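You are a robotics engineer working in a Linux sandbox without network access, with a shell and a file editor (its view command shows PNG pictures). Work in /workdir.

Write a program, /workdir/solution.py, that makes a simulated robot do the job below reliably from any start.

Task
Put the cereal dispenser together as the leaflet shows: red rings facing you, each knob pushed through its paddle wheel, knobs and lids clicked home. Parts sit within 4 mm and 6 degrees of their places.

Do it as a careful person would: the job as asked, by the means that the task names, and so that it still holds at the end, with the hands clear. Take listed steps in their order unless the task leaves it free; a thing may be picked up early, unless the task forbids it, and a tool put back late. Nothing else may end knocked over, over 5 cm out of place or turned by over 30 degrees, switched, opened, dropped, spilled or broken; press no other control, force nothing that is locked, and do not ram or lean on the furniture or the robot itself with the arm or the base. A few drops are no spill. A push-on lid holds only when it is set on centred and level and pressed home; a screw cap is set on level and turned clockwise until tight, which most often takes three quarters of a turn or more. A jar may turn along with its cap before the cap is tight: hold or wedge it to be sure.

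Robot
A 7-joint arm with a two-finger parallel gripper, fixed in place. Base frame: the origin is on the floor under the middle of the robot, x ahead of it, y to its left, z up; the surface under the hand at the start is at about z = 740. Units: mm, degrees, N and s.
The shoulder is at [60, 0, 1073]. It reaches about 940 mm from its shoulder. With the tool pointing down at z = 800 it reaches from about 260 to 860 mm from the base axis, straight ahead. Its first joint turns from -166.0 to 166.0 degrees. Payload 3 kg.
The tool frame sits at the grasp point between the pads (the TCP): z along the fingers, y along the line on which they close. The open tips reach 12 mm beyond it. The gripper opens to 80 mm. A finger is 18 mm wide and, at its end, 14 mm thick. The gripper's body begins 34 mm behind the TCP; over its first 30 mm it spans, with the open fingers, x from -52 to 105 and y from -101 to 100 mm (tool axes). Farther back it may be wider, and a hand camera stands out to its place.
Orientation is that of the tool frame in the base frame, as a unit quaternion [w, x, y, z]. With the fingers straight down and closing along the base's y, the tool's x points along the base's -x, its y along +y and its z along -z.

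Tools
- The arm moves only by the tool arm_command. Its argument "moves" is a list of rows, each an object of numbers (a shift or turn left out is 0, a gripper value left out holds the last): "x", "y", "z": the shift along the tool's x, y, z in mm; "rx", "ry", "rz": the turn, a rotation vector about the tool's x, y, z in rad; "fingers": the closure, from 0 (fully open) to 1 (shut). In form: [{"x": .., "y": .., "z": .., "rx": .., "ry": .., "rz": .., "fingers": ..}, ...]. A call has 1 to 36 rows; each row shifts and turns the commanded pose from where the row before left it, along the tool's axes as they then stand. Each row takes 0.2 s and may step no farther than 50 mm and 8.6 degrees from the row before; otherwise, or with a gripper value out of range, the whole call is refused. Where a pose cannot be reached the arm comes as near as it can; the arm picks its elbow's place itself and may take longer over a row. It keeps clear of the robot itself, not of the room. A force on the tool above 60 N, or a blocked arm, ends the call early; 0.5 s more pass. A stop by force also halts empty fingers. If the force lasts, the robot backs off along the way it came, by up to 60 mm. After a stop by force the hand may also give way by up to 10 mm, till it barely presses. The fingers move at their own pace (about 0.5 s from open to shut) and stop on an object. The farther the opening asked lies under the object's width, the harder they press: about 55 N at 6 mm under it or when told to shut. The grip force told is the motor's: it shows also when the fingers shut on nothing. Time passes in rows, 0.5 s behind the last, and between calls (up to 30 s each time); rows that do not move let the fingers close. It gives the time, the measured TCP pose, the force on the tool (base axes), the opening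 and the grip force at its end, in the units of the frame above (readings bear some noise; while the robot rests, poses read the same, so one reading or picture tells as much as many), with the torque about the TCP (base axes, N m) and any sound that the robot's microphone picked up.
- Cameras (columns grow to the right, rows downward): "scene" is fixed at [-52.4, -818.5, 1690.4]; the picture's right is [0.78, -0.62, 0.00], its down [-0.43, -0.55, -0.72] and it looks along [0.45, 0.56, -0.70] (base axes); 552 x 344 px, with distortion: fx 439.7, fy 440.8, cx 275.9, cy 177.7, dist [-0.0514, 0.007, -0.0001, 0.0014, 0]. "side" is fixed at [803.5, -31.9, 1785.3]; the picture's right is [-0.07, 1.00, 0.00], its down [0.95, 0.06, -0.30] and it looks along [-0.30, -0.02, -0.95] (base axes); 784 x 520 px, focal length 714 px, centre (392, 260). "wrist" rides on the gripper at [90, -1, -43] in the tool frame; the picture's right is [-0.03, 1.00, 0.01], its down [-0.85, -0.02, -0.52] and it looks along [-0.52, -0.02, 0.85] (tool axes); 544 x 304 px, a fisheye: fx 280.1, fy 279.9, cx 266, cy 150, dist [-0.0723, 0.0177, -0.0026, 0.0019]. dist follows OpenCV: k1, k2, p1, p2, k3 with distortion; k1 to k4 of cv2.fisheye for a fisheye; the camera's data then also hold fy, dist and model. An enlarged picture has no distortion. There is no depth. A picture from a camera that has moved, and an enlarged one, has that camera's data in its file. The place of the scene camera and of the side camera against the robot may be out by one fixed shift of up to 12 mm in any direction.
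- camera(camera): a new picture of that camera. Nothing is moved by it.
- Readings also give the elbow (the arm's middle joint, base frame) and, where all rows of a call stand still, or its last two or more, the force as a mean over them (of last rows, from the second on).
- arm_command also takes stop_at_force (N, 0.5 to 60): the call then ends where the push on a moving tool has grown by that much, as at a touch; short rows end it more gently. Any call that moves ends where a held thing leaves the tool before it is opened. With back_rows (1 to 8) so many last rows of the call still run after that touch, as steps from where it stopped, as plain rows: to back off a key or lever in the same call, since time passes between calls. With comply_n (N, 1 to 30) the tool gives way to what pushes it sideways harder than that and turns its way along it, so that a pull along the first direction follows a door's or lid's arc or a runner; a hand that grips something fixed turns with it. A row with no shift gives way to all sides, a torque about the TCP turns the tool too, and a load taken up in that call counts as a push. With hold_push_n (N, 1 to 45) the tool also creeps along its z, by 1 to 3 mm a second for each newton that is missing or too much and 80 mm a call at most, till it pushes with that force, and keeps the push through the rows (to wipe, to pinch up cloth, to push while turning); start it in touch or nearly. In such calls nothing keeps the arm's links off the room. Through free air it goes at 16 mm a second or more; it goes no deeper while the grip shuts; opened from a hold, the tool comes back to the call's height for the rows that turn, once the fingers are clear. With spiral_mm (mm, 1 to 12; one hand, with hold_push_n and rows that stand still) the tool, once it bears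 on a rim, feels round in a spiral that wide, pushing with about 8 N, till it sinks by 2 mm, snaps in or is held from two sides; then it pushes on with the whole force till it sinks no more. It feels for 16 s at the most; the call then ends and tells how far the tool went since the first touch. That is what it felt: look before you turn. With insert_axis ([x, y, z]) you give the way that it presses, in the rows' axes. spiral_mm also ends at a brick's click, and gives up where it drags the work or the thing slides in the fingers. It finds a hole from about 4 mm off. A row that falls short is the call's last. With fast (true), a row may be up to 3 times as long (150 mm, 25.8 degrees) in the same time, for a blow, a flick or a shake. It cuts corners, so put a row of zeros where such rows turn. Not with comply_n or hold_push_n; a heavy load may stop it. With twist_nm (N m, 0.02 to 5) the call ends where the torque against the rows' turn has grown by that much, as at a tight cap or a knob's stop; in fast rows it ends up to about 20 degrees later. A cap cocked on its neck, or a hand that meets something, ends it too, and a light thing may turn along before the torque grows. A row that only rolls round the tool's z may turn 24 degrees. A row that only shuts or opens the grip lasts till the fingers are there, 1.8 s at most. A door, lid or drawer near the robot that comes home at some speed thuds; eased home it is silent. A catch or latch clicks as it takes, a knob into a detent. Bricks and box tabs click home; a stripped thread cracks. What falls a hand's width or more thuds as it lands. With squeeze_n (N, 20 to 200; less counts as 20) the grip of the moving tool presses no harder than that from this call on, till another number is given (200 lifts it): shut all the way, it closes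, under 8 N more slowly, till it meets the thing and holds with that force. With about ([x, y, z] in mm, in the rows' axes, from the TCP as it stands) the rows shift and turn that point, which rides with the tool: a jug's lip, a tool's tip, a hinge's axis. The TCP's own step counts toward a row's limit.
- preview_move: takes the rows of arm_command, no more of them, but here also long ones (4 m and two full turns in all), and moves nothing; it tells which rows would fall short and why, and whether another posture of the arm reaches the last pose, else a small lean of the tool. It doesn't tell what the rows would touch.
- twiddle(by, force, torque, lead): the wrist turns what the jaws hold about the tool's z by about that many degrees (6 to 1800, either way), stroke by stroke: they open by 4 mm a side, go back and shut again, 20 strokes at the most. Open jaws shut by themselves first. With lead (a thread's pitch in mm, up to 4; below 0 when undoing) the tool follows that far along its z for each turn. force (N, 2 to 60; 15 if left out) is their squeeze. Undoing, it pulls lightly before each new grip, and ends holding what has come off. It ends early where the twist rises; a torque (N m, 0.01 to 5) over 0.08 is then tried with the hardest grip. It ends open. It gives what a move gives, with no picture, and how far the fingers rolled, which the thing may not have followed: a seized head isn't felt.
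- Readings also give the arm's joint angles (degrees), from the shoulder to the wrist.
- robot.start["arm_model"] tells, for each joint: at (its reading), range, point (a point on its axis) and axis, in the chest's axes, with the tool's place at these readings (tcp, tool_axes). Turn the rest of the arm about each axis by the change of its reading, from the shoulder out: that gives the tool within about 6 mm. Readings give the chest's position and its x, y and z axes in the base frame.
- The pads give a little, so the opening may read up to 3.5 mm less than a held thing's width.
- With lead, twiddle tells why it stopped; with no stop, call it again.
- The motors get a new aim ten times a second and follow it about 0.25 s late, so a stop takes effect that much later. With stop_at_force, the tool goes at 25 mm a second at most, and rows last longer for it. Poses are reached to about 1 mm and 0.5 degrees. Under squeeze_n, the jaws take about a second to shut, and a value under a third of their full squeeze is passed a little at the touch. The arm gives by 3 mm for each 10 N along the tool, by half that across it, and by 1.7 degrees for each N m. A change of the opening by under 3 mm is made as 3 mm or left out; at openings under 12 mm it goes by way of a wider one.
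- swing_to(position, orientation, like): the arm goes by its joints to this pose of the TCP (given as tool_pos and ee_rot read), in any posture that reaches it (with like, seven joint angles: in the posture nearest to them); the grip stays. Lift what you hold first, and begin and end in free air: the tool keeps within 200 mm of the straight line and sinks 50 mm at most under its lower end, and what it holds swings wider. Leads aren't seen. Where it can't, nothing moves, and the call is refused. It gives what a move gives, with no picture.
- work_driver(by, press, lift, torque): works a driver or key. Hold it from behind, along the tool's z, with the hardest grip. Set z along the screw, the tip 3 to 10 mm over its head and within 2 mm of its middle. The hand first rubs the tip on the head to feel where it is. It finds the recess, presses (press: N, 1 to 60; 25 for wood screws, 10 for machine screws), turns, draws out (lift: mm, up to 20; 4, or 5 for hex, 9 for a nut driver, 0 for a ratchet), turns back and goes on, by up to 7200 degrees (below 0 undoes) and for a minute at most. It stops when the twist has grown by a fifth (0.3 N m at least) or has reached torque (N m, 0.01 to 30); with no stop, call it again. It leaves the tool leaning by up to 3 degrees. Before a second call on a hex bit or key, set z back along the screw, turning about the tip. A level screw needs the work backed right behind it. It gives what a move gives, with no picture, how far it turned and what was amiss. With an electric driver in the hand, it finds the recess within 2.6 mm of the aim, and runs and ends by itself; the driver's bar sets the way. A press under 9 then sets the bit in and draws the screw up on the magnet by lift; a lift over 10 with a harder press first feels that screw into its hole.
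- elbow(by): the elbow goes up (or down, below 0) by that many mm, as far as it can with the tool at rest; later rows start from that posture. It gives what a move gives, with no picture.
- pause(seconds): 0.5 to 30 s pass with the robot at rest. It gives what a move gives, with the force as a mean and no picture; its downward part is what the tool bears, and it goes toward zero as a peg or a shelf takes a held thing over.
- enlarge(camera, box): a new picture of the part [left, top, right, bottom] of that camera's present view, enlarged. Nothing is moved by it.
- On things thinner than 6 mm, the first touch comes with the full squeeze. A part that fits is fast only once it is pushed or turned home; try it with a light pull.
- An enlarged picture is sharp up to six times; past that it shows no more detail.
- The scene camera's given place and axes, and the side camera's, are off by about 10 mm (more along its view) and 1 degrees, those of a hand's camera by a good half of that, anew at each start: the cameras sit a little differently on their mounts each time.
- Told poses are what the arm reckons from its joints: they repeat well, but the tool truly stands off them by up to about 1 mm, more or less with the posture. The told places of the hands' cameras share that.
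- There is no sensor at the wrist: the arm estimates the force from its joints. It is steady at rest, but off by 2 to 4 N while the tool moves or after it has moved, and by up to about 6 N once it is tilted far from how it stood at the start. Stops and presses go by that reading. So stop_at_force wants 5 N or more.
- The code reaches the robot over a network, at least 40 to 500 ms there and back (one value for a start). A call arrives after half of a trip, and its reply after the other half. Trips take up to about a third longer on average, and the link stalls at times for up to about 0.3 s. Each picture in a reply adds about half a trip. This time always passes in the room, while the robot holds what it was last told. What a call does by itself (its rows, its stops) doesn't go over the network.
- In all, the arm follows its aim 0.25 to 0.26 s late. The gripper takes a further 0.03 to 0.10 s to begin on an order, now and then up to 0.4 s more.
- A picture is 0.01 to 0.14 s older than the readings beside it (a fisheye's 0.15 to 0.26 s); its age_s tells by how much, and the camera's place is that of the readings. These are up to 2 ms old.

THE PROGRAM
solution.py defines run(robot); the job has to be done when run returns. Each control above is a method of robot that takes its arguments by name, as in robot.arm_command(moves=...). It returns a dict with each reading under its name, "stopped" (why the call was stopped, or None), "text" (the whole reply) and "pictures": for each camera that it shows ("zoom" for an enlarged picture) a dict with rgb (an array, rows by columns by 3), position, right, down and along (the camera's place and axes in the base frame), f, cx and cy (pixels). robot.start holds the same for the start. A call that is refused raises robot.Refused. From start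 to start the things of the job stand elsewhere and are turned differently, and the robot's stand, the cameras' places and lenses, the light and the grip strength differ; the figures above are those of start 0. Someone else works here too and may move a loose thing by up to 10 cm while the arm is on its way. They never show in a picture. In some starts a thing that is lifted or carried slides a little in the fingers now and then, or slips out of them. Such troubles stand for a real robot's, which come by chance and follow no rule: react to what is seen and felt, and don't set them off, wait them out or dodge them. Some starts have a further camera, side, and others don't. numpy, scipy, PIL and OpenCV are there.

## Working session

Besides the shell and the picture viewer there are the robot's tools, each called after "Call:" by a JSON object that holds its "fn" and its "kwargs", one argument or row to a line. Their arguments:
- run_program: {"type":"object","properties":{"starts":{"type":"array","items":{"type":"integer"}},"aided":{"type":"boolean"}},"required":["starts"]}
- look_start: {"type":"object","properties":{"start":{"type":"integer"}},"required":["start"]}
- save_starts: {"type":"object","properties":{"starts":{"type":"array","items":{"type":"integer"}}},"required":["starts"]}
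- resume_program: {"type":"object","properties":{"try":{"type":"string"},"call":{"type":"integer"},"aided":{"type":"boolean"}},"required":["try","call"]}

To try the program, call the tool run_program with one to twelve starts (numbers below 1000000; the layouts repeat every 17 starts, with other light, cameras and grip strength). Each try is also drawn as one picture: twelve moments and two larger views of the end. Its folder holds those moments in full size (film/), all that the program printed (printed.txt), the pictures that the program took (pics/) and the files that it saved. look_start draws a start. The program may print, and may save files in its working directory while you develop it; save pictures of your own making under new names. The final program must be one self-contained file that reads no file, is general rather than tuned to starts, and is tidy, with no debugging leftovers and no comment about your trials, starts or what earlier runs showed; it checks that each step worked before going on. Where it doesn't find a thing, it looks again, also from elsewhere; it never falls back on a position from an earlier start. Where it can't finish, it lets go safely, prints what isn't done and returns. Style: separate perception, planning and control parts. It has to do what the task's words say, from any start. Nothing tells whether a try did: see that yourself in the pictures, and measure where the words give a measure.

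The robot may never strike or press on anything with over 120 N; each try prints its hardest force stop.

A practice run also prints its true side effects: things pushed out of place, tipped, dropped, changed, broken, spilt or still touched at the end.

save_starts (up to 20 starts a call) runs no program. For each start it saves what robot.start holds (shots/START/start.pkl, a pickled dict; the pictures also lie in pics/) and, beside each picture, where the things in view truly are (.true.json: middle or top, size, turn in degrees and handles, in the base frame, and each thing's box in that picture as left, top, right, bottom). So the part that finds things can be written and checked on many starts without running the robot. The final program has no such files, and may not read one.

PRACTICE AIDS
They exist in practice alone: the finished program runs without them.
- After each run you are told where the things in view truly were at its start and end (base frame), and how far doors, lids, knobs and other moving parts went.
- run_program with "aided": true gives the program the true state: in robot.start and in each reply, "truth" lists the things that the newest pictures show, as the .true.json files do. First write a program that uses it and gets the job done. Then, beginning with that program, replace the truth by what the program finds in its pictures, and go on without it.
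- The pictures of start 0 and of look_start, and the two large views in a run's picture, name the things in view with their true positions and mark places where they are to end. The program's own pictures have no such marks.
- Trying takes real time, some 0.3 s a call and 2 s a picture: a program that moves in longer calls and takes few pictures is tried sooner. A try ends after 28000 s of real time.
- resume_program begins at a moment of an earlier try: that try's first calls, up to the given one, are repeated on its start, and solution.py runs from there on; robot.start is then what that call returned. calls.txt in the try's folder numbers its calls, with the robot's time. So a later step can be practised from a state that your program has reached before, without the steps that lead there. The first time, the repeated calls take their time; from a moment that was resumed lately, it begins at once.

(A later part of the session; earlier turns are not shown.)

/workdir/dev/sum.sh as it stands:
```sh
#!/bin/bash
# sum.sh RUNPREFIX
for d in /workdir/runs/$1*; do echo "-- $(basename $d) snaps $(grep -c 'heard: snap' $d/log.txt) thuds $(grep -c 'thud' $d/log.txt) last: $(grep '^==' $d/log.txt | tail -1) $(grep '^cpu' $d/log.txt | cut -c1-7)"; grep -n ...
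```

Call:
{"fn": "run_program", "kwargs": {
  "starts": [121,124,136,137,138,139,140,141,142,143]
}}

```text
start 121: the program ran to its end; ended at 1548 s after 847 calls; force stops 0; side effects: none; picture: runs/052_start121/film.png
truly, at the start (base frame, mm): dispenser stand middle [522.0, 242.0, 798.0], turned -83.0 degrees; crumb tray middle [356.0, 185.0, 746.0], turned -75.0 degrees; chute middle [314.0, 401.0, 768.0], turned -46.0 degrees; paddle wheel middle [410.0, 512.0, 768.0], turned 103.0 degrees; clear hopper middle [528.0, 498.0, 808.0], turned -2.0 degrees; chute middle [272.0, 537.0, 768.0], turned -119.0 degrees; paddle wheel middle [430.0, 429.0, 768.0], turned 103.0 degrees; clear hopper middle [555.0, 626.0, 808.0], turned 8.0 degrees; wing knob middle [412.0, 38.0, 744.0], turned -35.0 degrees; square lid middle [569.0, 31.0, 754.0], turned -91.0 degrees; wing knob middle [409.0, -62.0, 744.0], turned -85.0 degrees; square lid middle [524.0, -146.0, 754.0], turned -113.0 degrees; thumb nut middle [457.0, -266.0, 745.0], turned -49.0 degrees
truly, at the end (base frame, mm): dispenser stand middle [522.0, 242.0, 798.0], turned -82.0 degrees; crumb tray middle [511.0, 241.0, 763.0], turned -82.0 degrees; chute middle [533.0, 183.0, 870.0], turned -83.0 degrees; paddle wheel middle [516.0, 301.0, 909.0], turned 97.0 degrees; clear hopper middle [528.0, 498.0, 808.0], turned -2.0 degrees; chute middle [516.0, 301.0, 870.0], turned -83.0 degrees; paddle wheel middle [534.0, 183.0, 888.0], turned 97.0 degrees; clear hopper middle [555.0, 626.0, 808.0], turned 8.0 degrees; wing knob middle [412.0, 38.0, 744.0], turned -35.0 degrees; square lid middle [569.0, 31.0, 754.0], turned -91.0 degrees; wing knob middle [409.0, -62.0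, 744.0], turned -85.0 degrees; square lid middle [524.0, -146.0, 754.0], turned -113.0 degrees
Setback: the chute is not where it was.
Setback: the paddle wheel is not in its place.
Setback: not found: paddle wheel.
Setback: not found: paddle wheel.
Not done: paddle wheel (left), wing knob (left), wing knob (right), hopper (right), hopper (left), lid (left), lid (right).

start 124: the program ran to its end; ended at 917 s after 517 calls; force stops 0; side effects: none; picture: runs/052_start124/film.png
truly, at the start (base frame, mm): dispenser stand middle [624.0, 184.0, 798.0], turned -90.0 degrees; crumb tray middle [369.0, 113.0, 747.0], turned -76.0 degrees; chute middle [304.0, 290.0, 769.0], turned -50.0 degrees; paddle wheel middle [408.0, 449.0, 769.0], turned 81.0 degrees; clear hopper middle [525.0, 412.0, 809.0], turned -94.0 degrees; chute middle [274.0, 451.0, 769.0], turned -58.0 degrees; paddle wheel middle [395.0, 366.0, 769.0], turned 81.0 degrees; clear hopper middle [648.0, 411.0, 809.0], turned 4.0 degrees; wing knob middle [374.0, -68.0, 746.0], turned -106.0 degrees; square lid middle [662.0, -55.0, 756.0], turned -162.0 degrees; wing knob middle [468.0, -211.0, 746.0], turned -79.0 degrees; square lid middle [623.0, -204.0, 756.0], turned -174.0 degrees; thumb nut middle [381.0, -323.0, 747.0], turned -85.0 degrees; thumb nut middle [483.0, -302.0, 747.0], turned -95.0 degrees
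truly, at the end (base frame, mm): dispenser stand middle [624.0, 184.0, 798.0], turned -90.0 degrees; crumb tray middle [613.0, 185.0, 764.0], turned 90.0 degrees; chute middle [627.0, 125.0, 869.0], turned -90.0 degrees; paddle wheel middle [629.0, 242.0, 886.0], turned 90.0 degrees; clear hopper middle [628.0, 125.0, 964.0], turned -90.0 degrees; chute middle [628.0, 243.0, 869.0], turned -90.0 degrees; paddle wheel middle [627.0, 125.0, 887.0], turned 90.0 degrees; clear hopper middle [628.0, 243.0, 964.0], turned -90.0 degrees; wing knob middle [609.0, 243.0, 887.0], turned -90.0 degrees; square lid middle [628.0, 125.0, 1045.0], turned -91.0 degrees; wing knob middle [608.0, 125.0, 887.0], turned -90.0 degrees; square lid middle [628.0, 243.0, 1045.0], turned -90.0 degrees
The dispenser is put together.

start 136: the program ran to its end; ended at 853 s after 530 calls; force stops 0; side effects: none; picture: runs/052_start136/film.png
truly, at the start (base frame, mm): dispenser stand middle [599.0, -103.0, 798.0], turned -96.0 degrees; crumb tray middle [417.0, -48.0, 749.0], turned 80.0 degrees; chute middle [417.0, 179.0, 770.0], turned -95.0 degrees; paddle wheel middle [549.0, 245.0, 770.0], turned 87.0 degrees; clear hopper middle [658.0, 156.0, 808.0], turned -23.0 degrees; chute middle [461.0, 256.0, 770.0], turned -74.0 degrees; paddle wheel middle [544.0, 165.0, 770.0], turned 87.0 degrees; clear hopper middle [669.0, 302.0, 808.0], turned 43.0 degrees; wing knob middle [389.0, -242.0, 748.0], turned -118.0 degrees; square lid middle [595.0, -340.0, 757.0], turned -96.0 degrees; wing knob middle [317.0, -316.0, 748.0], turned -92.0 degrees; square lid middle [425.0, -344.0, 757.0], turned -105.0 degrees; wheel rest middle [547.0, 205.0, 746.0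], turned -93.0 degrees
truly, at the end (base frame, mm): dispenser stand middle [599.0, -103.0, 798.0], turned -96.0 degrees; crumb tray middle [588.0, -102.0, 765.0], turned 84.0 degrees; chute middle [608.0, -48.0, 865.0], turned -96.0 degrees; paddle wheel middle [609.0, -48.0, 882.0], turned 84.0 degrees; clear hopper middle [596.0, -160.0, 956.0], turned -7.0 degrees; chute middle [596.0, -159.0, 865.0], turned -97.0 degrees; paddle wheel middle [596.0, -159.0, 882.0], turned 83.0 degrees; clear hopper middle [609.0, -48.0, 956.0], turned -97.0 degrees; wing knob middle [590.0, -46.0, 882.0], turned -96.0 degrees; square lid middle [596.0, -160.0, 1033.0], turned -7.0 degrees; wing knob middle [578.0, -157.0, 882.0], turned -97.0 degrees; square lid middle [609.0, -48.0, 1033.0], turned -7.0 degrees
Setback: the hopper is not where it was.
The dispenser is put together.

start 137: the program ran to its end; ended at 709 s after 473 calls; force stops 0; side effects: none; picture: runs/052_start137/film.png
truly, at the start (base frame, mm): dispenser stand middle [699.0, 112.0, 799.0], turned -76.0 degrees; crumb tray middle [506.0, 79.0, 753.0], turned -94.0 degrees; chute middle [515.0, 244.0, 773.0], turned -113.0 degrees; paddle wheel middle [549.0, 393.0, 773.0], turned 86.0 degrees; clear hopper middle [896.0, 205.0, 808.0], turned -143.0 degrees; chute middle [463.0, 412.0, 773.0], turned -105.0 degrees; paddle wheel middle [545.0, 318.0, 773.0], turned 86.0 degrees; clear hopper middle [682.0, 434.0, 808.0], turned 83.0 degrees; wing knob middle [448.0, -68.0, 752.0], turned -92.0 degrees; square lid middle [689.0, -116.0, 761.0], turned 150.0 degrees; wing knob middle [512.0, -130.0, 752.0], turned -99.0 degrees; square lid middle [577.0, -239.0,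 761.0], turned -171.0 degrees; wheel rest middle [547.0, 355.0, 751.0], turned -94.0 degrees
truly, at the end (base frame, mm): dispenser stand middle [705.0, 113.0, 799.0], turned -76.0 degrees; crumb tray middle [695.0, 111.0, 768.0], turned -76.0 degrees; chute middle [720.0, 63.0, 862.0], turned -75.0 degrees; paddle wheel middle [696.0, 165.0, 877.0], turned 105.0 degrees; clear hopper middle [695.0, 164.0, 947.0], turned -165.0 degrees; chute middle [695.0, 165.0, 862.0], turned -75.0 degrees; paddle wheel middle [720.0, 62.0, 877.0], turned -75.0 degrees; clear hopper middle [720.0, 62.0, 947.0], turned 103.0 degrees; wing knob middle [679.0, 160.0, 878.0], turned -75.0 degrees; square lid middle [695.0, 164.0, 1018.0], turned -165.0 degrees; wing knob middle [703.0, 58.0, 878.0], turned -75.0 degrees; square lid middle [720.0, 62.0, 1018.0], turned -76.0 degrees
The dispenser is put together.

start 138: the program ran to its end; ended at 865 s after 521 calls; force stops 0; side effects: none; picture: runs/052_start138/film.png
truly, at the start (base frame, mm): dispenser stand middle [522.0, 242.0, 798.0], turned -83.0 degrees; crumb tray middle [356.0, 185.0, 746.0], turned -75.0 degrees; chute middle [314.0, 401.0, 768.0], turned -46.0 degrees; paddle wheel middle [410.0, 512.0, 768.0], turned 104.0 degrees; clear hopper middle [528.0, 498.0, 808.0], turned -2.0 degrees; chute middle [272.0, 537.0, 768.0], turned -119.0 degrees; paddle wheel middle [430.0, 429.0, 768.0], turned 104.0 degrees; clear hopper middle [555.0, 626.0, 808.0], turned 8.0 degrees; wing knob middle [412.0, 38.0, 744.0], turned -35.0 degrees; square lid middle [569.0, 31.0, 754.0], turned -91.0 degrees; wing knob middle [409.0, -62.0, 744.0], turned -85.0 degrees; square lid middle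 [524.0, -145.0, 754.0], turned -113.0 degrees; wheel rest middle [420.0, 471.0, 743.0], turned -76.0 degrees
truly, at the end (base frame, mm): dispenser stand middle [522.0, 242.0, 798.0], turned -83.0 degrees; crumb tray middle [511.0, 241.0, 763.0], turned -83.0 degrees; chute middle [533.0, 182.0, 870.0], turned -83.0 degrees; paddle wheel middle [518.0, 302.0, 888.0], turned 97.0 degrees; clear hopper middle [532.0, 182.0, 967.0], turned -84.0 degrees; chute middle [517.0, 302.0, 870.0], turned -83.0 degrees; paddle wheel middle [533.0, 182.0, 888.0], turned 97.0 degrees; clear hopper middle [518.0, 301.0, 967.0], turned -83.0 degrees; wing knob middle [513.0, 180.0, 888.0], turned -83.0 degrees; square lid middle [532.0, 182.0, 1049.0], turned -84.0 degrees; wing knob middle [498.0, 299.0, 888.0], turned -83.0 degrees; square lid middle [518.0, 301.0, 1049.0], turned -83.0 degrees
The dispenser is put together.

start 139: the program ran to its end; ended at 1024 s after 684 calls; force stops 0; side effects: none; picture: runs/052_start139/film.png
truly, at the start (base frame, mm): dispenser stand middle [745.0, -11.0, 800.0], turned 76.0 degrees; crumb tray middle [574.0, 90.0, 751.0], turned -83.0 degrees; chute middle [508.0, 280.0, 773.0], turned -85.0 degrees; paddle wheel middle [680.0, 363.0, 773.0], turned 103.0 degrees; clear hopper middle [884.0, 381.0, 810.0], turned 92.0 degrees; chute middle [587.0, 455.0, 773.0], turned -113.0 degrees; paddle wheel middle [698.0, 284.0, 773.0], turned 103.0 degrees; clear hopper middle [754.0, 470.0, 810.0], turned 110.0 degrees; wing knob middle [540.0, -87.0, 750.0], turned -105.0 degrees; square lid middle [718.0, -282.0, 759.0], turned 37.0 degrees; wing knob middle [554.0, -172.0, 750.0], turned -109.0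 degrees; square lid middle [448.0, -233.0, 759.0], turned 172.0 degrees
truly, at the end (base frame, mm): dispenser stand middle [745.0, -10.0, 800.0], turned -104.0 degrees; crumb tray middle [735.0, -8.0, 768.0], turned 76.0 degrees; chute middle [735.0, -66.0, 869.0], turned -103.0 degrees; paddle wheel middle [763.0, 44.0, 885.0], turned 76.0 degrees; clear hopper middle [762.0, 45.0, 960.0], turned -13.0 degrees; chute middle [762.0, 44.0, 869.0], turned -104.0 degrees; paddle wheel middle [735.0, -66.0, 885.0], turned 77.0 degrees; clear hopper middle [735.0, -67.0, 960.0], turned -14.0 degrees; wing knob middle [744.0, 49.0, 886.0], turned -104.0 degrees; square lid middle [735.0, -67.0, 1037.0], turned -14.0 degrees; wing knob middle [717.0, -62.0, 886.0], turned -103.0 degrees; square lid middle [762.0, 45.0, 1037.0], turned -104.0 degrees
Setback: the crumb tray slipped out of the fingers.
Setback: the lid slipped out of the fingers.
The dispenser is put together.

start 140: the program ran to its end; ended at 1034 s after 569 calls; force stops 0; side effects: none; picture: runs/052_start140/film.png
truly, at the start (base frame, mm): dispenser stand middle [694.0, 72.0, 804.0], turned -75.0 degrees; crumb tray middle [513.0, 31.0, 757.0], turned -62.0 degrees; chute middle [426.0, 266.0, 778.0], turned -79.0 degrees; paddle wheel middle [567.0, 344.0, 778.0], turned 82.0 degrees; clear hopper middle [834.0, 345.0, 814.0], turned 40.0 degrees; chute middle [560.0, 453.0, 778.0], turned -36.0 degrees; paddle wheel middle [561.0, 267.0, 778.0], turned 82.0 degrees; clear hopper middle [697.0, 453.0, 814.0], turned -154.0 degrees; wing knob middle [489.0, -129.0, 756.0], turned -72.0 degrees; square lid middle [759.0, -235.0, 765.0], turned -62.0 degrees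; wing knob middle [545.0, -262.0, 756.0], turned -95.0 degrees; square lid middle [602.0, -171.0, 765.0], turned -105.0 degrees; thumb nut middle [598.0, -368.0, 757.0], turned -106.0 degrees; leaflet middle [949.0, -64.0, 882.0], turned -84.0 degrees
truly, at the end (base frame, mm): dispenser stand middle [702.0, 75.0, 804.0], turned -77.0 degrees; crumb tray middle [691.0, 74.0, 773.0], turned -77.0 degrees; chute middle [716.0, 22.0, 871.0], turned -78.0 degrees; paddle wheel middle [717.0, 22.0, 887.0], turned -78.0 degrees; clear hopper middle [693.0, 129.0, 959.0], turned -77.0 degrees; chute middle [692.0, 129.0, 871.0], turned -77.0 degrees; paddle wheel middle [693.0, 129.0, 887.0], turned -77.0 degrees; clear hopper middle [716.0, 22.0, 959.0], turned -168.0 degrees; wing knob middle [675.0, 125.0, 887.0], turned -77.0 degrees; square lid middle [716.0, 22.0, 1034.0], turned 11.0 degrees; wing knob middle [699.0, 18.0, 887.0], turned -78.0 degrees; square lid middle [693.0, 129.0, 1034.0], turned -78.0 degrees
Setback: the chute is not where it was.
The dispenser is put together.

start 141: the program ran to its end; ended at 774 s after 520 calls; force stops 0; side effects: none; picture: runs/052_start141/film.png
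truly, at the start (base frame, mm): dispenser stand middle [624.0, 184.0, 798.0], turned -90.0 degrees; crumb tray middle [369.0, 113.0, 747.0], turned -76.0 degrees; chute middle [304.0, 290.0, 769.0], turned -50.0 degrees; paddle wheel middle [408.0, 449.0, 769.0], turned 81.0 degrees; clear hopper middle [525.0, 412.0, 809.0], turned -94.0 degrees; chute middle [274.0, 451.0, 769.0], turned -58.0 degrees; paddle wheel middle [395.0, 366.0, 769.0], turned 81.0 degrees; clear hopper middle [648.0, 411.0, 809.0], turned 4.0 degrees; wing knob middle [374.0, -68.0, 746.0], turned -106.0 degrees; square lid middle [662.0, -55.0, 756.0], turned -162.0 degrees; wing knob middle [468.0, -211.0, 746.0], turned -79.0 degrees; square lid middle [623.0, -204.0, 756.0], turned -174.0 degrees; thumb nut middle [483.0, -302.0, 747.0], turned -95.0 degrees; thumb nut middle [381.0, -323.0, 747.0], turned -85.0 degrees; axle keeper middle [450.0, -432.0, 754.0], turned -31.0 degrees; long roller middle [621.0, -367.0, 764.0], turned 69.0 degrees
truly, at the end (base frame, mm): dispenser stand middle [626.0, 184.0, 798.0], turned -90.0 degrees; crumb tray middle [615.0, 182.0, 764.0], turned 90.0 degrees; chute middle [629.0, 125.0, 869.0], turned -91.0 degrees; paddle wheel middle [631.0, 242.0, 886.0], turned 90.0 degrees; clear hopper middle [629.0, 126.0, 964.0], turned -91.0 degrees; chute middle [629.0, 242.0, 869.0], turned -90.0 degrees; paddle wheel middle [630.0, 125.0, 886.0], turned 89.0 degrees; clear hopper middle [630.0, 241.0, 964.0], turned -90.0 degrees; wing knob middle [610.0, 242.0, 887.0], turned -90.0 degrees; square lid middle [629.0, 126.0, 1045.0], turned -91.0 degrees; wing knob middle [610.0, 125.0, 887.0], turned -91.0 degrees; square lid middle [630.0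, 241.0, 1045.0], turned -90.0 degrees
The dispenser is put together.

start 142: the program ran to its end; ended at 874 s after 553 calls; force stops 0; side effects: none; picture: runs/052_start142/film.png
truly, at the start (base frame, mm): dispenser stand middle [701.0, -6.0, 788.0], turned -99.0 degrees; crumb tray middle [521.0, 13.0, 743.0], turned -72.0 degrees; chute middle [498.0, 170.0, 763.0], turned -74.0 degrees; paddle wheel middle [600.0, 409.0, 763.0], turned 102.0 degrees; clear hopper middle [866.0, 278.0, 798.0], turned -139.0 degrees; chute middle [484.0, 317.0, 763.0], turned -91.0 degrees; paddle wheel middle [609.0, 334.0, 763.0], turned 99.0 degrees; clear hopper middle [698.0, 351.0, 798.0], turned 102.0 degrees; wing knob middle [466.0, -126.0, 742.0], turned -79.0 degrees; square lid middle [702.0, -242.0, 750.0], turned 125.0 degrees; wing knob middle [459.0, -241.0, 742.0], turned -67.0 degrees; square lid middle [592.0, -194.0, 750.0], turned 167.0 degrees
truly, at the end (base frame, mm): dispenser stand middle [701.0, -6.0, 788.0], turned -99.0 degrees; crumb tray middle [691.0, -5.0, 758.0], turned -99.0 degrees; chute middle [695.0, -58.0, 852.0], turned -99.0 degrees; paddle wheel middle [713.0, 46.0, 867.0], turned 81.0 degrees; clear hopper middle [713.0, 45.0, 936.0], turned 171.0 degrees; chute middle [712.0, 46.0, 852.0], turned -99.0 degrees; paddle wheel middle [696.0, -59.0, 867.0], turned 81.0 degrees; clear hopper middle [694.0, -58.0, 936.0], turned 81.0 degrees; wing knob middle [695.0, 48.0, 868.0], turned -99.0 degrees; square lid middle [694.0, -58.0, 1008.0], turned 171.0 degrees; wing knob middle [678.0, -56.0, 868.0], turned -99.0 degrees; square lid middle [713.0, 45.0, 1008.0], turned 171.0 degrees
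Setback: the paddle wheel slipped out of the fingers.
The dispenser is put together.

start 143: the program ran to its end; ended at 1310 s after 781 calls; force stops 0; side effects: none; picture: runs/052_start143/film.png
truly, at the start (base frame, mm): dispenser stand middle [736.0, 99.0, 804.0], turned -107.0 degrees; crumb tray middle [542.0, 179.0, 753.0], turned -98.0 degrees; chute middle [546.0, 341.0, 775.0], turned -88.0 degrees; paddle wheel middle [727.0, 381.0, 775.0], turned 58.0 degrees; clear hopper middle [894.0, 298.0, 815.0], turned 8.0 degrees; chute middle [585.0, 488.0, 775.0], turned -96.0 degrees; paddle wheel middle [681.0, 310.0, 775.0], turned 58.0 degrees; clear hopper middle [798.0, 493.0, 815.0], turned 159.0 degrees; wing knob middle [517.0, -5.0, 752.0], turned -117.0 degrees; square lid middle [757.0, -226.0, 761.0], turned 165.0 degrees; wing knob middle [501.0, -131.0, 752.0], turned -97.0 degrees; square lid middle [634.0, -158.0, 761.0], turned -89.0 degrees
truly, at the end (base frame, mm): dispenser stand middle [740.0, 97.0, 804.0], turned -107.0 degrees; crumb tray middle [730.0, 101.0, 770.0], turned -107.0 degrees; chute middle [726.0, 40.0, 876.0], turned -108.0 degrees; paddle wheel middle [727.0, 40.0, 894.0], turned 72.0 degrees; clear hopper middle [961.0, 272.0, 815.0], turned 5.0 degrees; chute middle [761.0, 154.0, 876.0], turned -107.0 degrees; paddle wheel middle [762.0, 153.0, 894.0], turned 73.0 degrees; clear hopper middle [725.0, 41.0, 972.0], turned 72.0 degrees; wing knob middle [743.0, 160.0, 894.0], turned -107.0 degrees; square lid middle [757.0, -226.0, 761.0], turned 165.0 degrees; wing knob middle [707.0, 46.0, 894.0], turned -108.0 degrees; square lid middle [634.0, -158.0, 761.0], turned -89.0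 degrees
Setback: the hopper is not where it was.
Setback: the hopper cannot be reached.
Setback: the hopper cannot be reached.
Setback: the hopper cannot be reached.
Setback: the hopper cannot be reached.
Setback: the hopper cannot be reached.
Setback: the hopper cannot be reached.
Setback: the hopper cannot be reached.
Not done: hopper (left), lid (left), lid (right).
```

```bash
cd /workdir && cp -r src old/src_052; dev/sum.sh 052 4; grep -c leant runs/052*/log.txt | grep -v ':0'
```

```text
-- 052_start121 snaps 0 thuds 0 last: == paddle wheel 1 cpu 264
135:pick/sight the chute is not where it was
309:install the paddle wheel is not in its place
445:take_stock/find_parts not found: paddle wheel
571:take_stock/find_parts not found: paddle wheel
-- 052_start124 snaps 4 thuds 0 last: == lid -1 cpu 74.
288:!! REFUSED swing_to {'position': array([579.6, 195.8, 948.5]), 'orientation': array([-0.,  1., -0., -0.]),
-- 052_start136 snaps 4 thuds 0 last: == lid -1 cpu 87.
286:pick/sight the hopper is not where it was
-- 052_start137 snaps 4 thuds 0 last: == lid -1 cpu 69.
-- 052_start138 snaps 4 thuds 0 last: == lid -1 cpu 72.
-- 052_start139 snaps 4 thuds 1 last: == lid -1 cpu 116
108:back_off/check_hold the crumb tray slipped out of the fingers
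448:swing/check_hold the lid slipped out of the fingers
520:!! REFUSED swing_to {'position': array([ 664.1,    4.6, 1148.7]), 'orientation': array([-0.2, -0.6,  0.8, 
-- 052_start140 snaps 4 thuds 0 last: == lid -1 cpu 88.
317:bring/sight the chute is not where it was
-- 052_start141 snaps 4 thuds 0 last: == lid -1 cpu 74.
291:!! REFUSED swing_to {'position': array([580.8,  55.8, 948.7]), 'orientation': array([-0.,  1., -0., -0.]),
-- 052_start142 snaps 4 thuds 0 last: == lid -1 cpu 87.
165:back_off/check_hold the paddle wheel slipped out of the fingers
-- 052_start143 snaps 2 thuds 0 last: == hopper 1 cpu 298
273:pick/sight the hopper is not where it was
333:install/fetch the hopper cannot be reached
369:install/fetch the hopper cannot be reached
404:install/fetch the hopper cannot be reached
```

```bash
cd /workdir && ls && ls runs | tail -12 && wc -l src/*.py && cat src/m_job.py
```

```text
build.sh
dev
mont.py
old
pics
runs
shots
solution.py
src
start0
v
050_start6
051_start119
052_start121
052_start124
052_start136
052_start137
052_start138
052_start139
052_start140
052_start141
052_start142
052_start143
   93 src/a_geometry.py
  101 src/b_shape.py
  267 src/c_parts.py
   89 src/d_picture.py
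   85 src/e_fit.py
  113 src/f_search.py
  194 src/g_vision.py
   74 src/h_kinematics.py
  323 src/i_planner.py
   83 src/k_arm.py
  229 src/l_handler.py
  289 src/m_job.py
 1940 total
# ======================================================================================================
# The job
# ======================================================================================================

PATIENCE = 7  # setbacks at one step after which the job is given up


class Job:
    def __init__(self, robot):
        self.arm, self.scene = Arm(robot), Scene()
        self.vision = Vision(robot, self.arm, self.scene)
        self.planner = Planner(robot.start, self.scene, self.vision)
        self.handler = Handler(self.arm, self.scene, self.vision, self.planner)
        self.troubles = Setback, robot.Refused
        self.stand = None

    # ------------------------------------------------------------------------------------------ finding

    def survey(self, spots, yaw=0.0):
        """Whole pictures of these spots on the table."""
        self.arm.set_fingers(14)
        return [self.vision.snap() for x, y in spots if self.handler.look_at(np.array([x, y, self.scene.table]), yaw)]

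    def survey_along_wall(self):
        """Whole pictures from close to the wall, from where a pale part beside it shows against the table."""
        wall = self.scene.wall
        spots = carry(wall, [(inv(wall)[0, 3] + ahead, -150, 0) for ahead in (520, 700, 880)])
        return [self.vision.snap() for spot in spots if self.handler.look_at(spot, heading(wall) - bearing(spot))]

    def find_stand(self):
        for reach in (520, 640, 420):
            pictures = self.survey([(reach, y) for y in (-180, 60, 300)])
            of_fingers = [self.vision.snap_fingers()]
            self.arm.set_fingers(60)
            of_fingers.append(self.vision.snap_fingers())
            self.arm.set_fingers(80)
            stand = Part(STAND, plan_matches(self.vision.views(pictures), STAND, STAND.lies[0], self.scene, 1)[0][1], 0)
            for yaw, slant, height in ((-55, 40, 290), (0, 42, 330), (75, 30, 320), (170, 22, 350)):
                if self.handler.look_at(carry(stand.pose, (0, 0, 58)), yaw, slant, height):
                    pictures.append(self.vision.snap_part(stand))
            if self.vision.calibrate(stand, pictures, of_fingers):
                self.stand = stand
                self.scene.parts.append(stand)
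                self.scene.bound([carry(stand.pose, circle(450, 0))])
                return
        raise Setback("the stand was not found")

    def find_stand_again(self):
        self.arm.set_fingers(80)
        if not any(self.handler.look_at(self.scene.middle(self.stand), yaw, 35) and self.vision.track_stand(self.stand)
                   for yaw in (0, 50, -50)):
            raise Setback("the stand was not found")

    def find_parts(self):
        """Looks for the loose parts where they were last, then searches the table until none is missing."""
        scene = self.scene
        known = [part for part in scene.parts if part.side is None]
        scene.parts = [part for part in scene.parts if part.side is not None]
        last_seen = [part.pose[:2, 3] for part in known if not self.adopt(replace(part))]
        spots = np.array([(150, 380), (0, 320), (-170, 300), (-170, 0), (-170, -260), (0, -240)])
        for yaw, wider in ((0, 1.0), (30, 1.3), (-30, 0.7)):
            if not scene.missing():
                break
            pictures = self.survey([*last_seen, *self.stand.pose[:2, 3] + wider * spots], yaw)
            if len(scene.parts) == 1:
                scene.wall = table_end(self.vision.views(pictures), self.stand.pose[:3, 3])
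            elif HOPPER in scene.missing():
                pictures += self.survey_along_wall()
            for kind in sorted(scene.missing(), key=lambda kind: -np.ptp(kind.bulk[:, 2])):
                for part in self.vision.candidates(kind, pictures, fallen=bool(known or yaw))[:5]:
                    self.adopt(part)
        scene.note_layout()
        if scene.missing():
            raise Setback("not found: " + ", ".join(kind.name for kind in scene.missing()))

    def adopt(self, part):
        """Adds a thing to the known parts if a closer look shows that it is a missing one. Tells whether it did."""
        scene = self.scene
        wanted = part.kind in scene.missing() and scene.may_hold(part.kind, scene.middle(part))
        if wanted and self.confirm(part) and scene.may_hold(part.kind, scene.middle(part)):
            scene.parts.append(part)
        return part in scene.parts

    def confirm(self, part, again=True):
        """Looks at a loose part from two sides, and round a standing chute until its ring shows.

        If the part turns out to lie well off the middle of the pictures, they are taken again.
        """
        middle, top = self.scene.middle(part), self.scene.top(part) - self.scene.table
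        looks = (self.vision.snap_part(part, 1.3) for yaw in (-55, 15, 100, -125, 170)
                 if self.handler.look_at(middle, yaw, 30, max(340, top + 220)))
        pictures = list(islice(looks, 2))
        if not (pictures and self.vision.identify(part, pictures)):
            return False
        if again and norm(self.scene.middle(part) - middle) > 30:
            return self.confirm(part, again=False)
        if part.kind is CHUTE and lean(part.pose) < 45:
            return self.vision.face_ring(part, chain(pictures, looks))
        return True

    # ------------------------------------------------------------------------------------------ the steps

    def turn_stand(self):
        """Turns the stand's front toward the robot, above its neighbours and clear of what is behind it."""
        handler, stand = self.handler, self.stand
        plan = self.planner.plan_fitting([stand], stand.pose @ turn("z", 180))
        handler.expect(plan, "the stand cannot be reached")
        handler.pick(stand, plan[1])
        aloft = handler.origin @ shift(110, 0, 60)
        for yaw in (0, 180):
            handler.travel(aloft @ turn("z", yaw) @ inv(self.scene.in_hand))
        handler.put_down(handler.origin @ turn("z", 180))
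        self.find_stand_again()

    def fit_tray(self, side, turned):
        """Sets the tray between the rails, half way in, and slides it home with the open fingers."""
        arm, handler, scene, stand = self.arm, self.handler, self.scene, self.stand
        handler.travel(stand.pose @ shift(-130, 0, 150) @ turned @ handler.grip.tool)
        handler.sight(stand)
        goal = scene.seat(TRAY, side) @ shift(-50 * scene.scale) @ turned
        back = pose(-70 * stand.pose[:3, 0])
        handler.creep(shift(z=34) @ back @ goal @ inv(scene.in_hand))
        handler.creep(shift(z=34) @ goal @ inv(scene.in_hand))
        handler.set_in(goal, 7)
        handler.release()
        handler.go(shift(z=30) @ pose(-15 * stand.pose[:3, 0]) @ arm.aim)
        arm.set_fingers(80)
        pusher = stand.pose @ hand((-64 * scene.scale - 11, 0, 16 * scene.scale + 18), 0, 20)
        handler.go(shift(z=25) @ back @ pusher)
        handler.creep(back @ pusher)
        arm.move(pose(2 * stand.pose[:3, 0]) @ pusher, pace=4, stop_at_force=7)
        handler.go(pose(-30 * stand.pose[:3, 0] + 20 * UP) @ pusher)

    def fit_chute(self, side, turned):
        self.handler.lower(self.handler.bring(side, turned), 20)
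        self.handler.release()

    def fit_wheel(self, side, turned):
        """A wheel that is let go high up may wedge, so it is evened down with a finger on each end."""
        arm, handler, scene = self.arm, self.handler, self.scene
        drop = handler.grip.drop
        handler.lower(shift(z=drop) @ handler.bring(side, turned), 37 - drop)
        handler.go(shift(z=1) @ arm.aim)
        handler.release()
        if drop > 10:
            handler.back_off()
            arm.set_fingers(32 * scene.scale)
            pusher = scene.seat(WHEEL, side) @ hand((0, 0, 22.5 * scene.scale + 9), 90)
            handler.hover(pusher)
            arm.move(pusher, pace=3, stop_at_force=8)

    def fit_knob(self, side, turned):
        arm, handler, scene = self.arm, self.handler, self.scene
        goal = handler.bring(side, turned)
        ahead, length = goal[:3, 0], 50.4 * scene.scale
        handler.go(goal @ shift(-length - 20, 0, 45) @ inv(scene.in_hand))
        handler.hold_at(goal @ shift(-length - 12))
        outside, tool = arm.aim, goal @ inv(scene.in_hand)

        def left():
            return (tool[:3, 3] - arm.pose[:3, 3]) @ ahead

        arm.clicked = False
        for _ in range(3):
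            arm.move(pose(left() * ahead) @ arm.aim, pace=2, stop_at_force=6)
            handler.check_hold()
            if left() < 6:
                break
            arm.feel_in(ahead, 6)
        if left() > 6 or not (handler.press_home(ahead, [11]) or handler.tap_home(ahead)):
            handler.go(pose((outside[:3, 3] - arm.aim[:3, 3]) @ ahead * ahead) @ arm.aim, pace=4)
            raise Setback("the knob does not click home")
        handler.release()

    def fit_hopper(self, side, turned):
        self.handler.lower(self.handler.bring(side, turned), 8)
        self.handler.release()

    def fit_lid(self, side, turned):
        handler = self.handler
        goal = handler.bring(side, turned)
        self.arm.clicked = False
        handler.lower(shift(z=2) @ goal, 7)
        handler.expect(handler.press_home(-UP, (20, 35, 50)), "the lid does not click home")
        handler.release()

    def rearrange(self, part, seat):
        """Turns a fallen part over, or moves it or a neighbour aside. Tells whether there was a way to."""
        handler, planner = self.handler, self.planner
        on_handle = part.kind is LID and lean(part.pose) > 90
        if not on_handle and (move := planner.plan_making_room(part, seat)):
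            (part, grip, turned), spot = move
            handler.pick(part, grip)
            handler.put_down(spot @ turned)
        elif stroke := on_handle and planner.plan_tipping(part) or planner.plan_dragging(part):
            handler.poke(part, stroke)
        else:
            return False
        self.arm.set_fingers(80)
        handler.expect(self.confirm(part), f"the {part.kind.name} is not where it was put")
        return True

    def fetch(self, kind, seat):
        """Takes up a part for that seat, and gives how it will be turned there. What is out of reach is sought anew."""
        loose = self.scene.of_kind(kind, [None])
        for _ in range(10):
            with suppress(OutOfReach):
                if plan := self.planner.plan_fitting(loose, seat):
                    self.handler.pick(*plan[:2])
                    return plan[2]
                if not any(self.rearrange(part, seat) for part in loose):
                    break
        self.scene.parts = [part for part in self.scene.parts if part not in loose]
        raise Setback(f"the {kind.name} cannot be reached")

    def sits(self, part):
        """Looks from up to three sides whether a part is in its seat."""
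        middle, height = self.scene.middle(part), self.scene.top(part) - self.scene.table + 220
        return any(self.handler.look_at(middle, yaw, 20, height) and self.vision.is_seated(part)
                   for yaw in (0, 60, -60))

    def install(self, kind, side):
        handler, scene = self.handler, self.scene
        clicks = kind in (KNOB, LID)
        for part, spin in product(scene.of_kind(kind, [None]), kind.spins[:1] if kind is CHUTE else kind.spins):
            if not clicks and max(gap(part.pose @ spin, scene.seat(kind, side))) < 3:
                part.pose, part.side = scene.seat(kind, side), side
                return
        turned = self.fetch(kind, scene.seat(kind, side) @ shift(-50 * (kind is TRAY)))
        part = scene.held
        {TRAY: self.fit_tray, CHUTE: self.fit_chute, WHEEL: self.fit_wheel, KNOB: self.fit_knob,
         HOPPER: self.fit_hopper, LID: self.fit_lid}[kind](side, turned)
        part.pose, part.side = scene.seat(kind, side), side
        handler.back_off()
        handler.hover(self.arm.aim)
        self.arm.set_fingers(80)
        if not (clicks or self.vision.is_seated(part) or self.sits(part)):
            part.side = None
            raise Setback(f"the {kind.name} is not in its place")

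    # ------------------------------------------------------------------------------------------ the whole

    def still_to_do(self):
        sides = {STAND: [0], TRAY: [0], KNOB: [1, -1], LID: [1, -1]}
        return [(kind, side) for kind in KINDS for side in sides.get(kind, [-1, 1])
                if not self.scene.of_kind(kind, [side])]

    def take_stock(self):
        """Finds the stand and the parts. A hopper that is no longer on its chute counts as loose again."""
        self.find_stand_again() if self.stand else self.find_stand()
        for hopper in self.scene.of_kind(HOPPER, [-1, 1]):
            if not self.scene.of_kind(LID, [hopper.side]) and not self.sits(hopper):
                hopper.side = None
        self.find_parts()

    def assemble(self):
        """Takes the leaflet's steps. After a setback it empties the hand, looks at everything again and goes on."""
        setbacks = Counter()
        while self.still_to_do() and max(setbacks.values(), default=0) < PATIENCE:
            try:
                if setbacks:
                    self.handler.empty_hand()
                self.take_stock()
                if self.stand.pose[:2, 0] @ self.stand.pose[:2, 3] < 0:
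                    self.turn_stand()
                for kind, side in self.still_to_do():
                    self.install(kind, side)
            except self.troubles as trouble:
                print(f"Setback: {trouble}.")
                setbacks[len(self.still_to_do())] += 1

    def finish(self):
        """Lets go, takes the hand clear of the work, and tells what is not done."""
        with suppress(*self.troubles):
            self.handler.empty_hand()
        with suppress(*self.troubles):
            if self.scene.held:
                self.handler.set_down_here()
            self.handler.travel(hand((380, 0, self.scene.table + 430)))
        left = [kind.name + ("", " (left)", " (right)")[side] for kind, side in self.still_to_do()]
        print("Not done: " + ", ".join(left) + "." if left else "The dispenser is put together.")


def run(robot):
    job = Job(robot)
    try:
        job.assemble()
    finally:
        job.finish()
```

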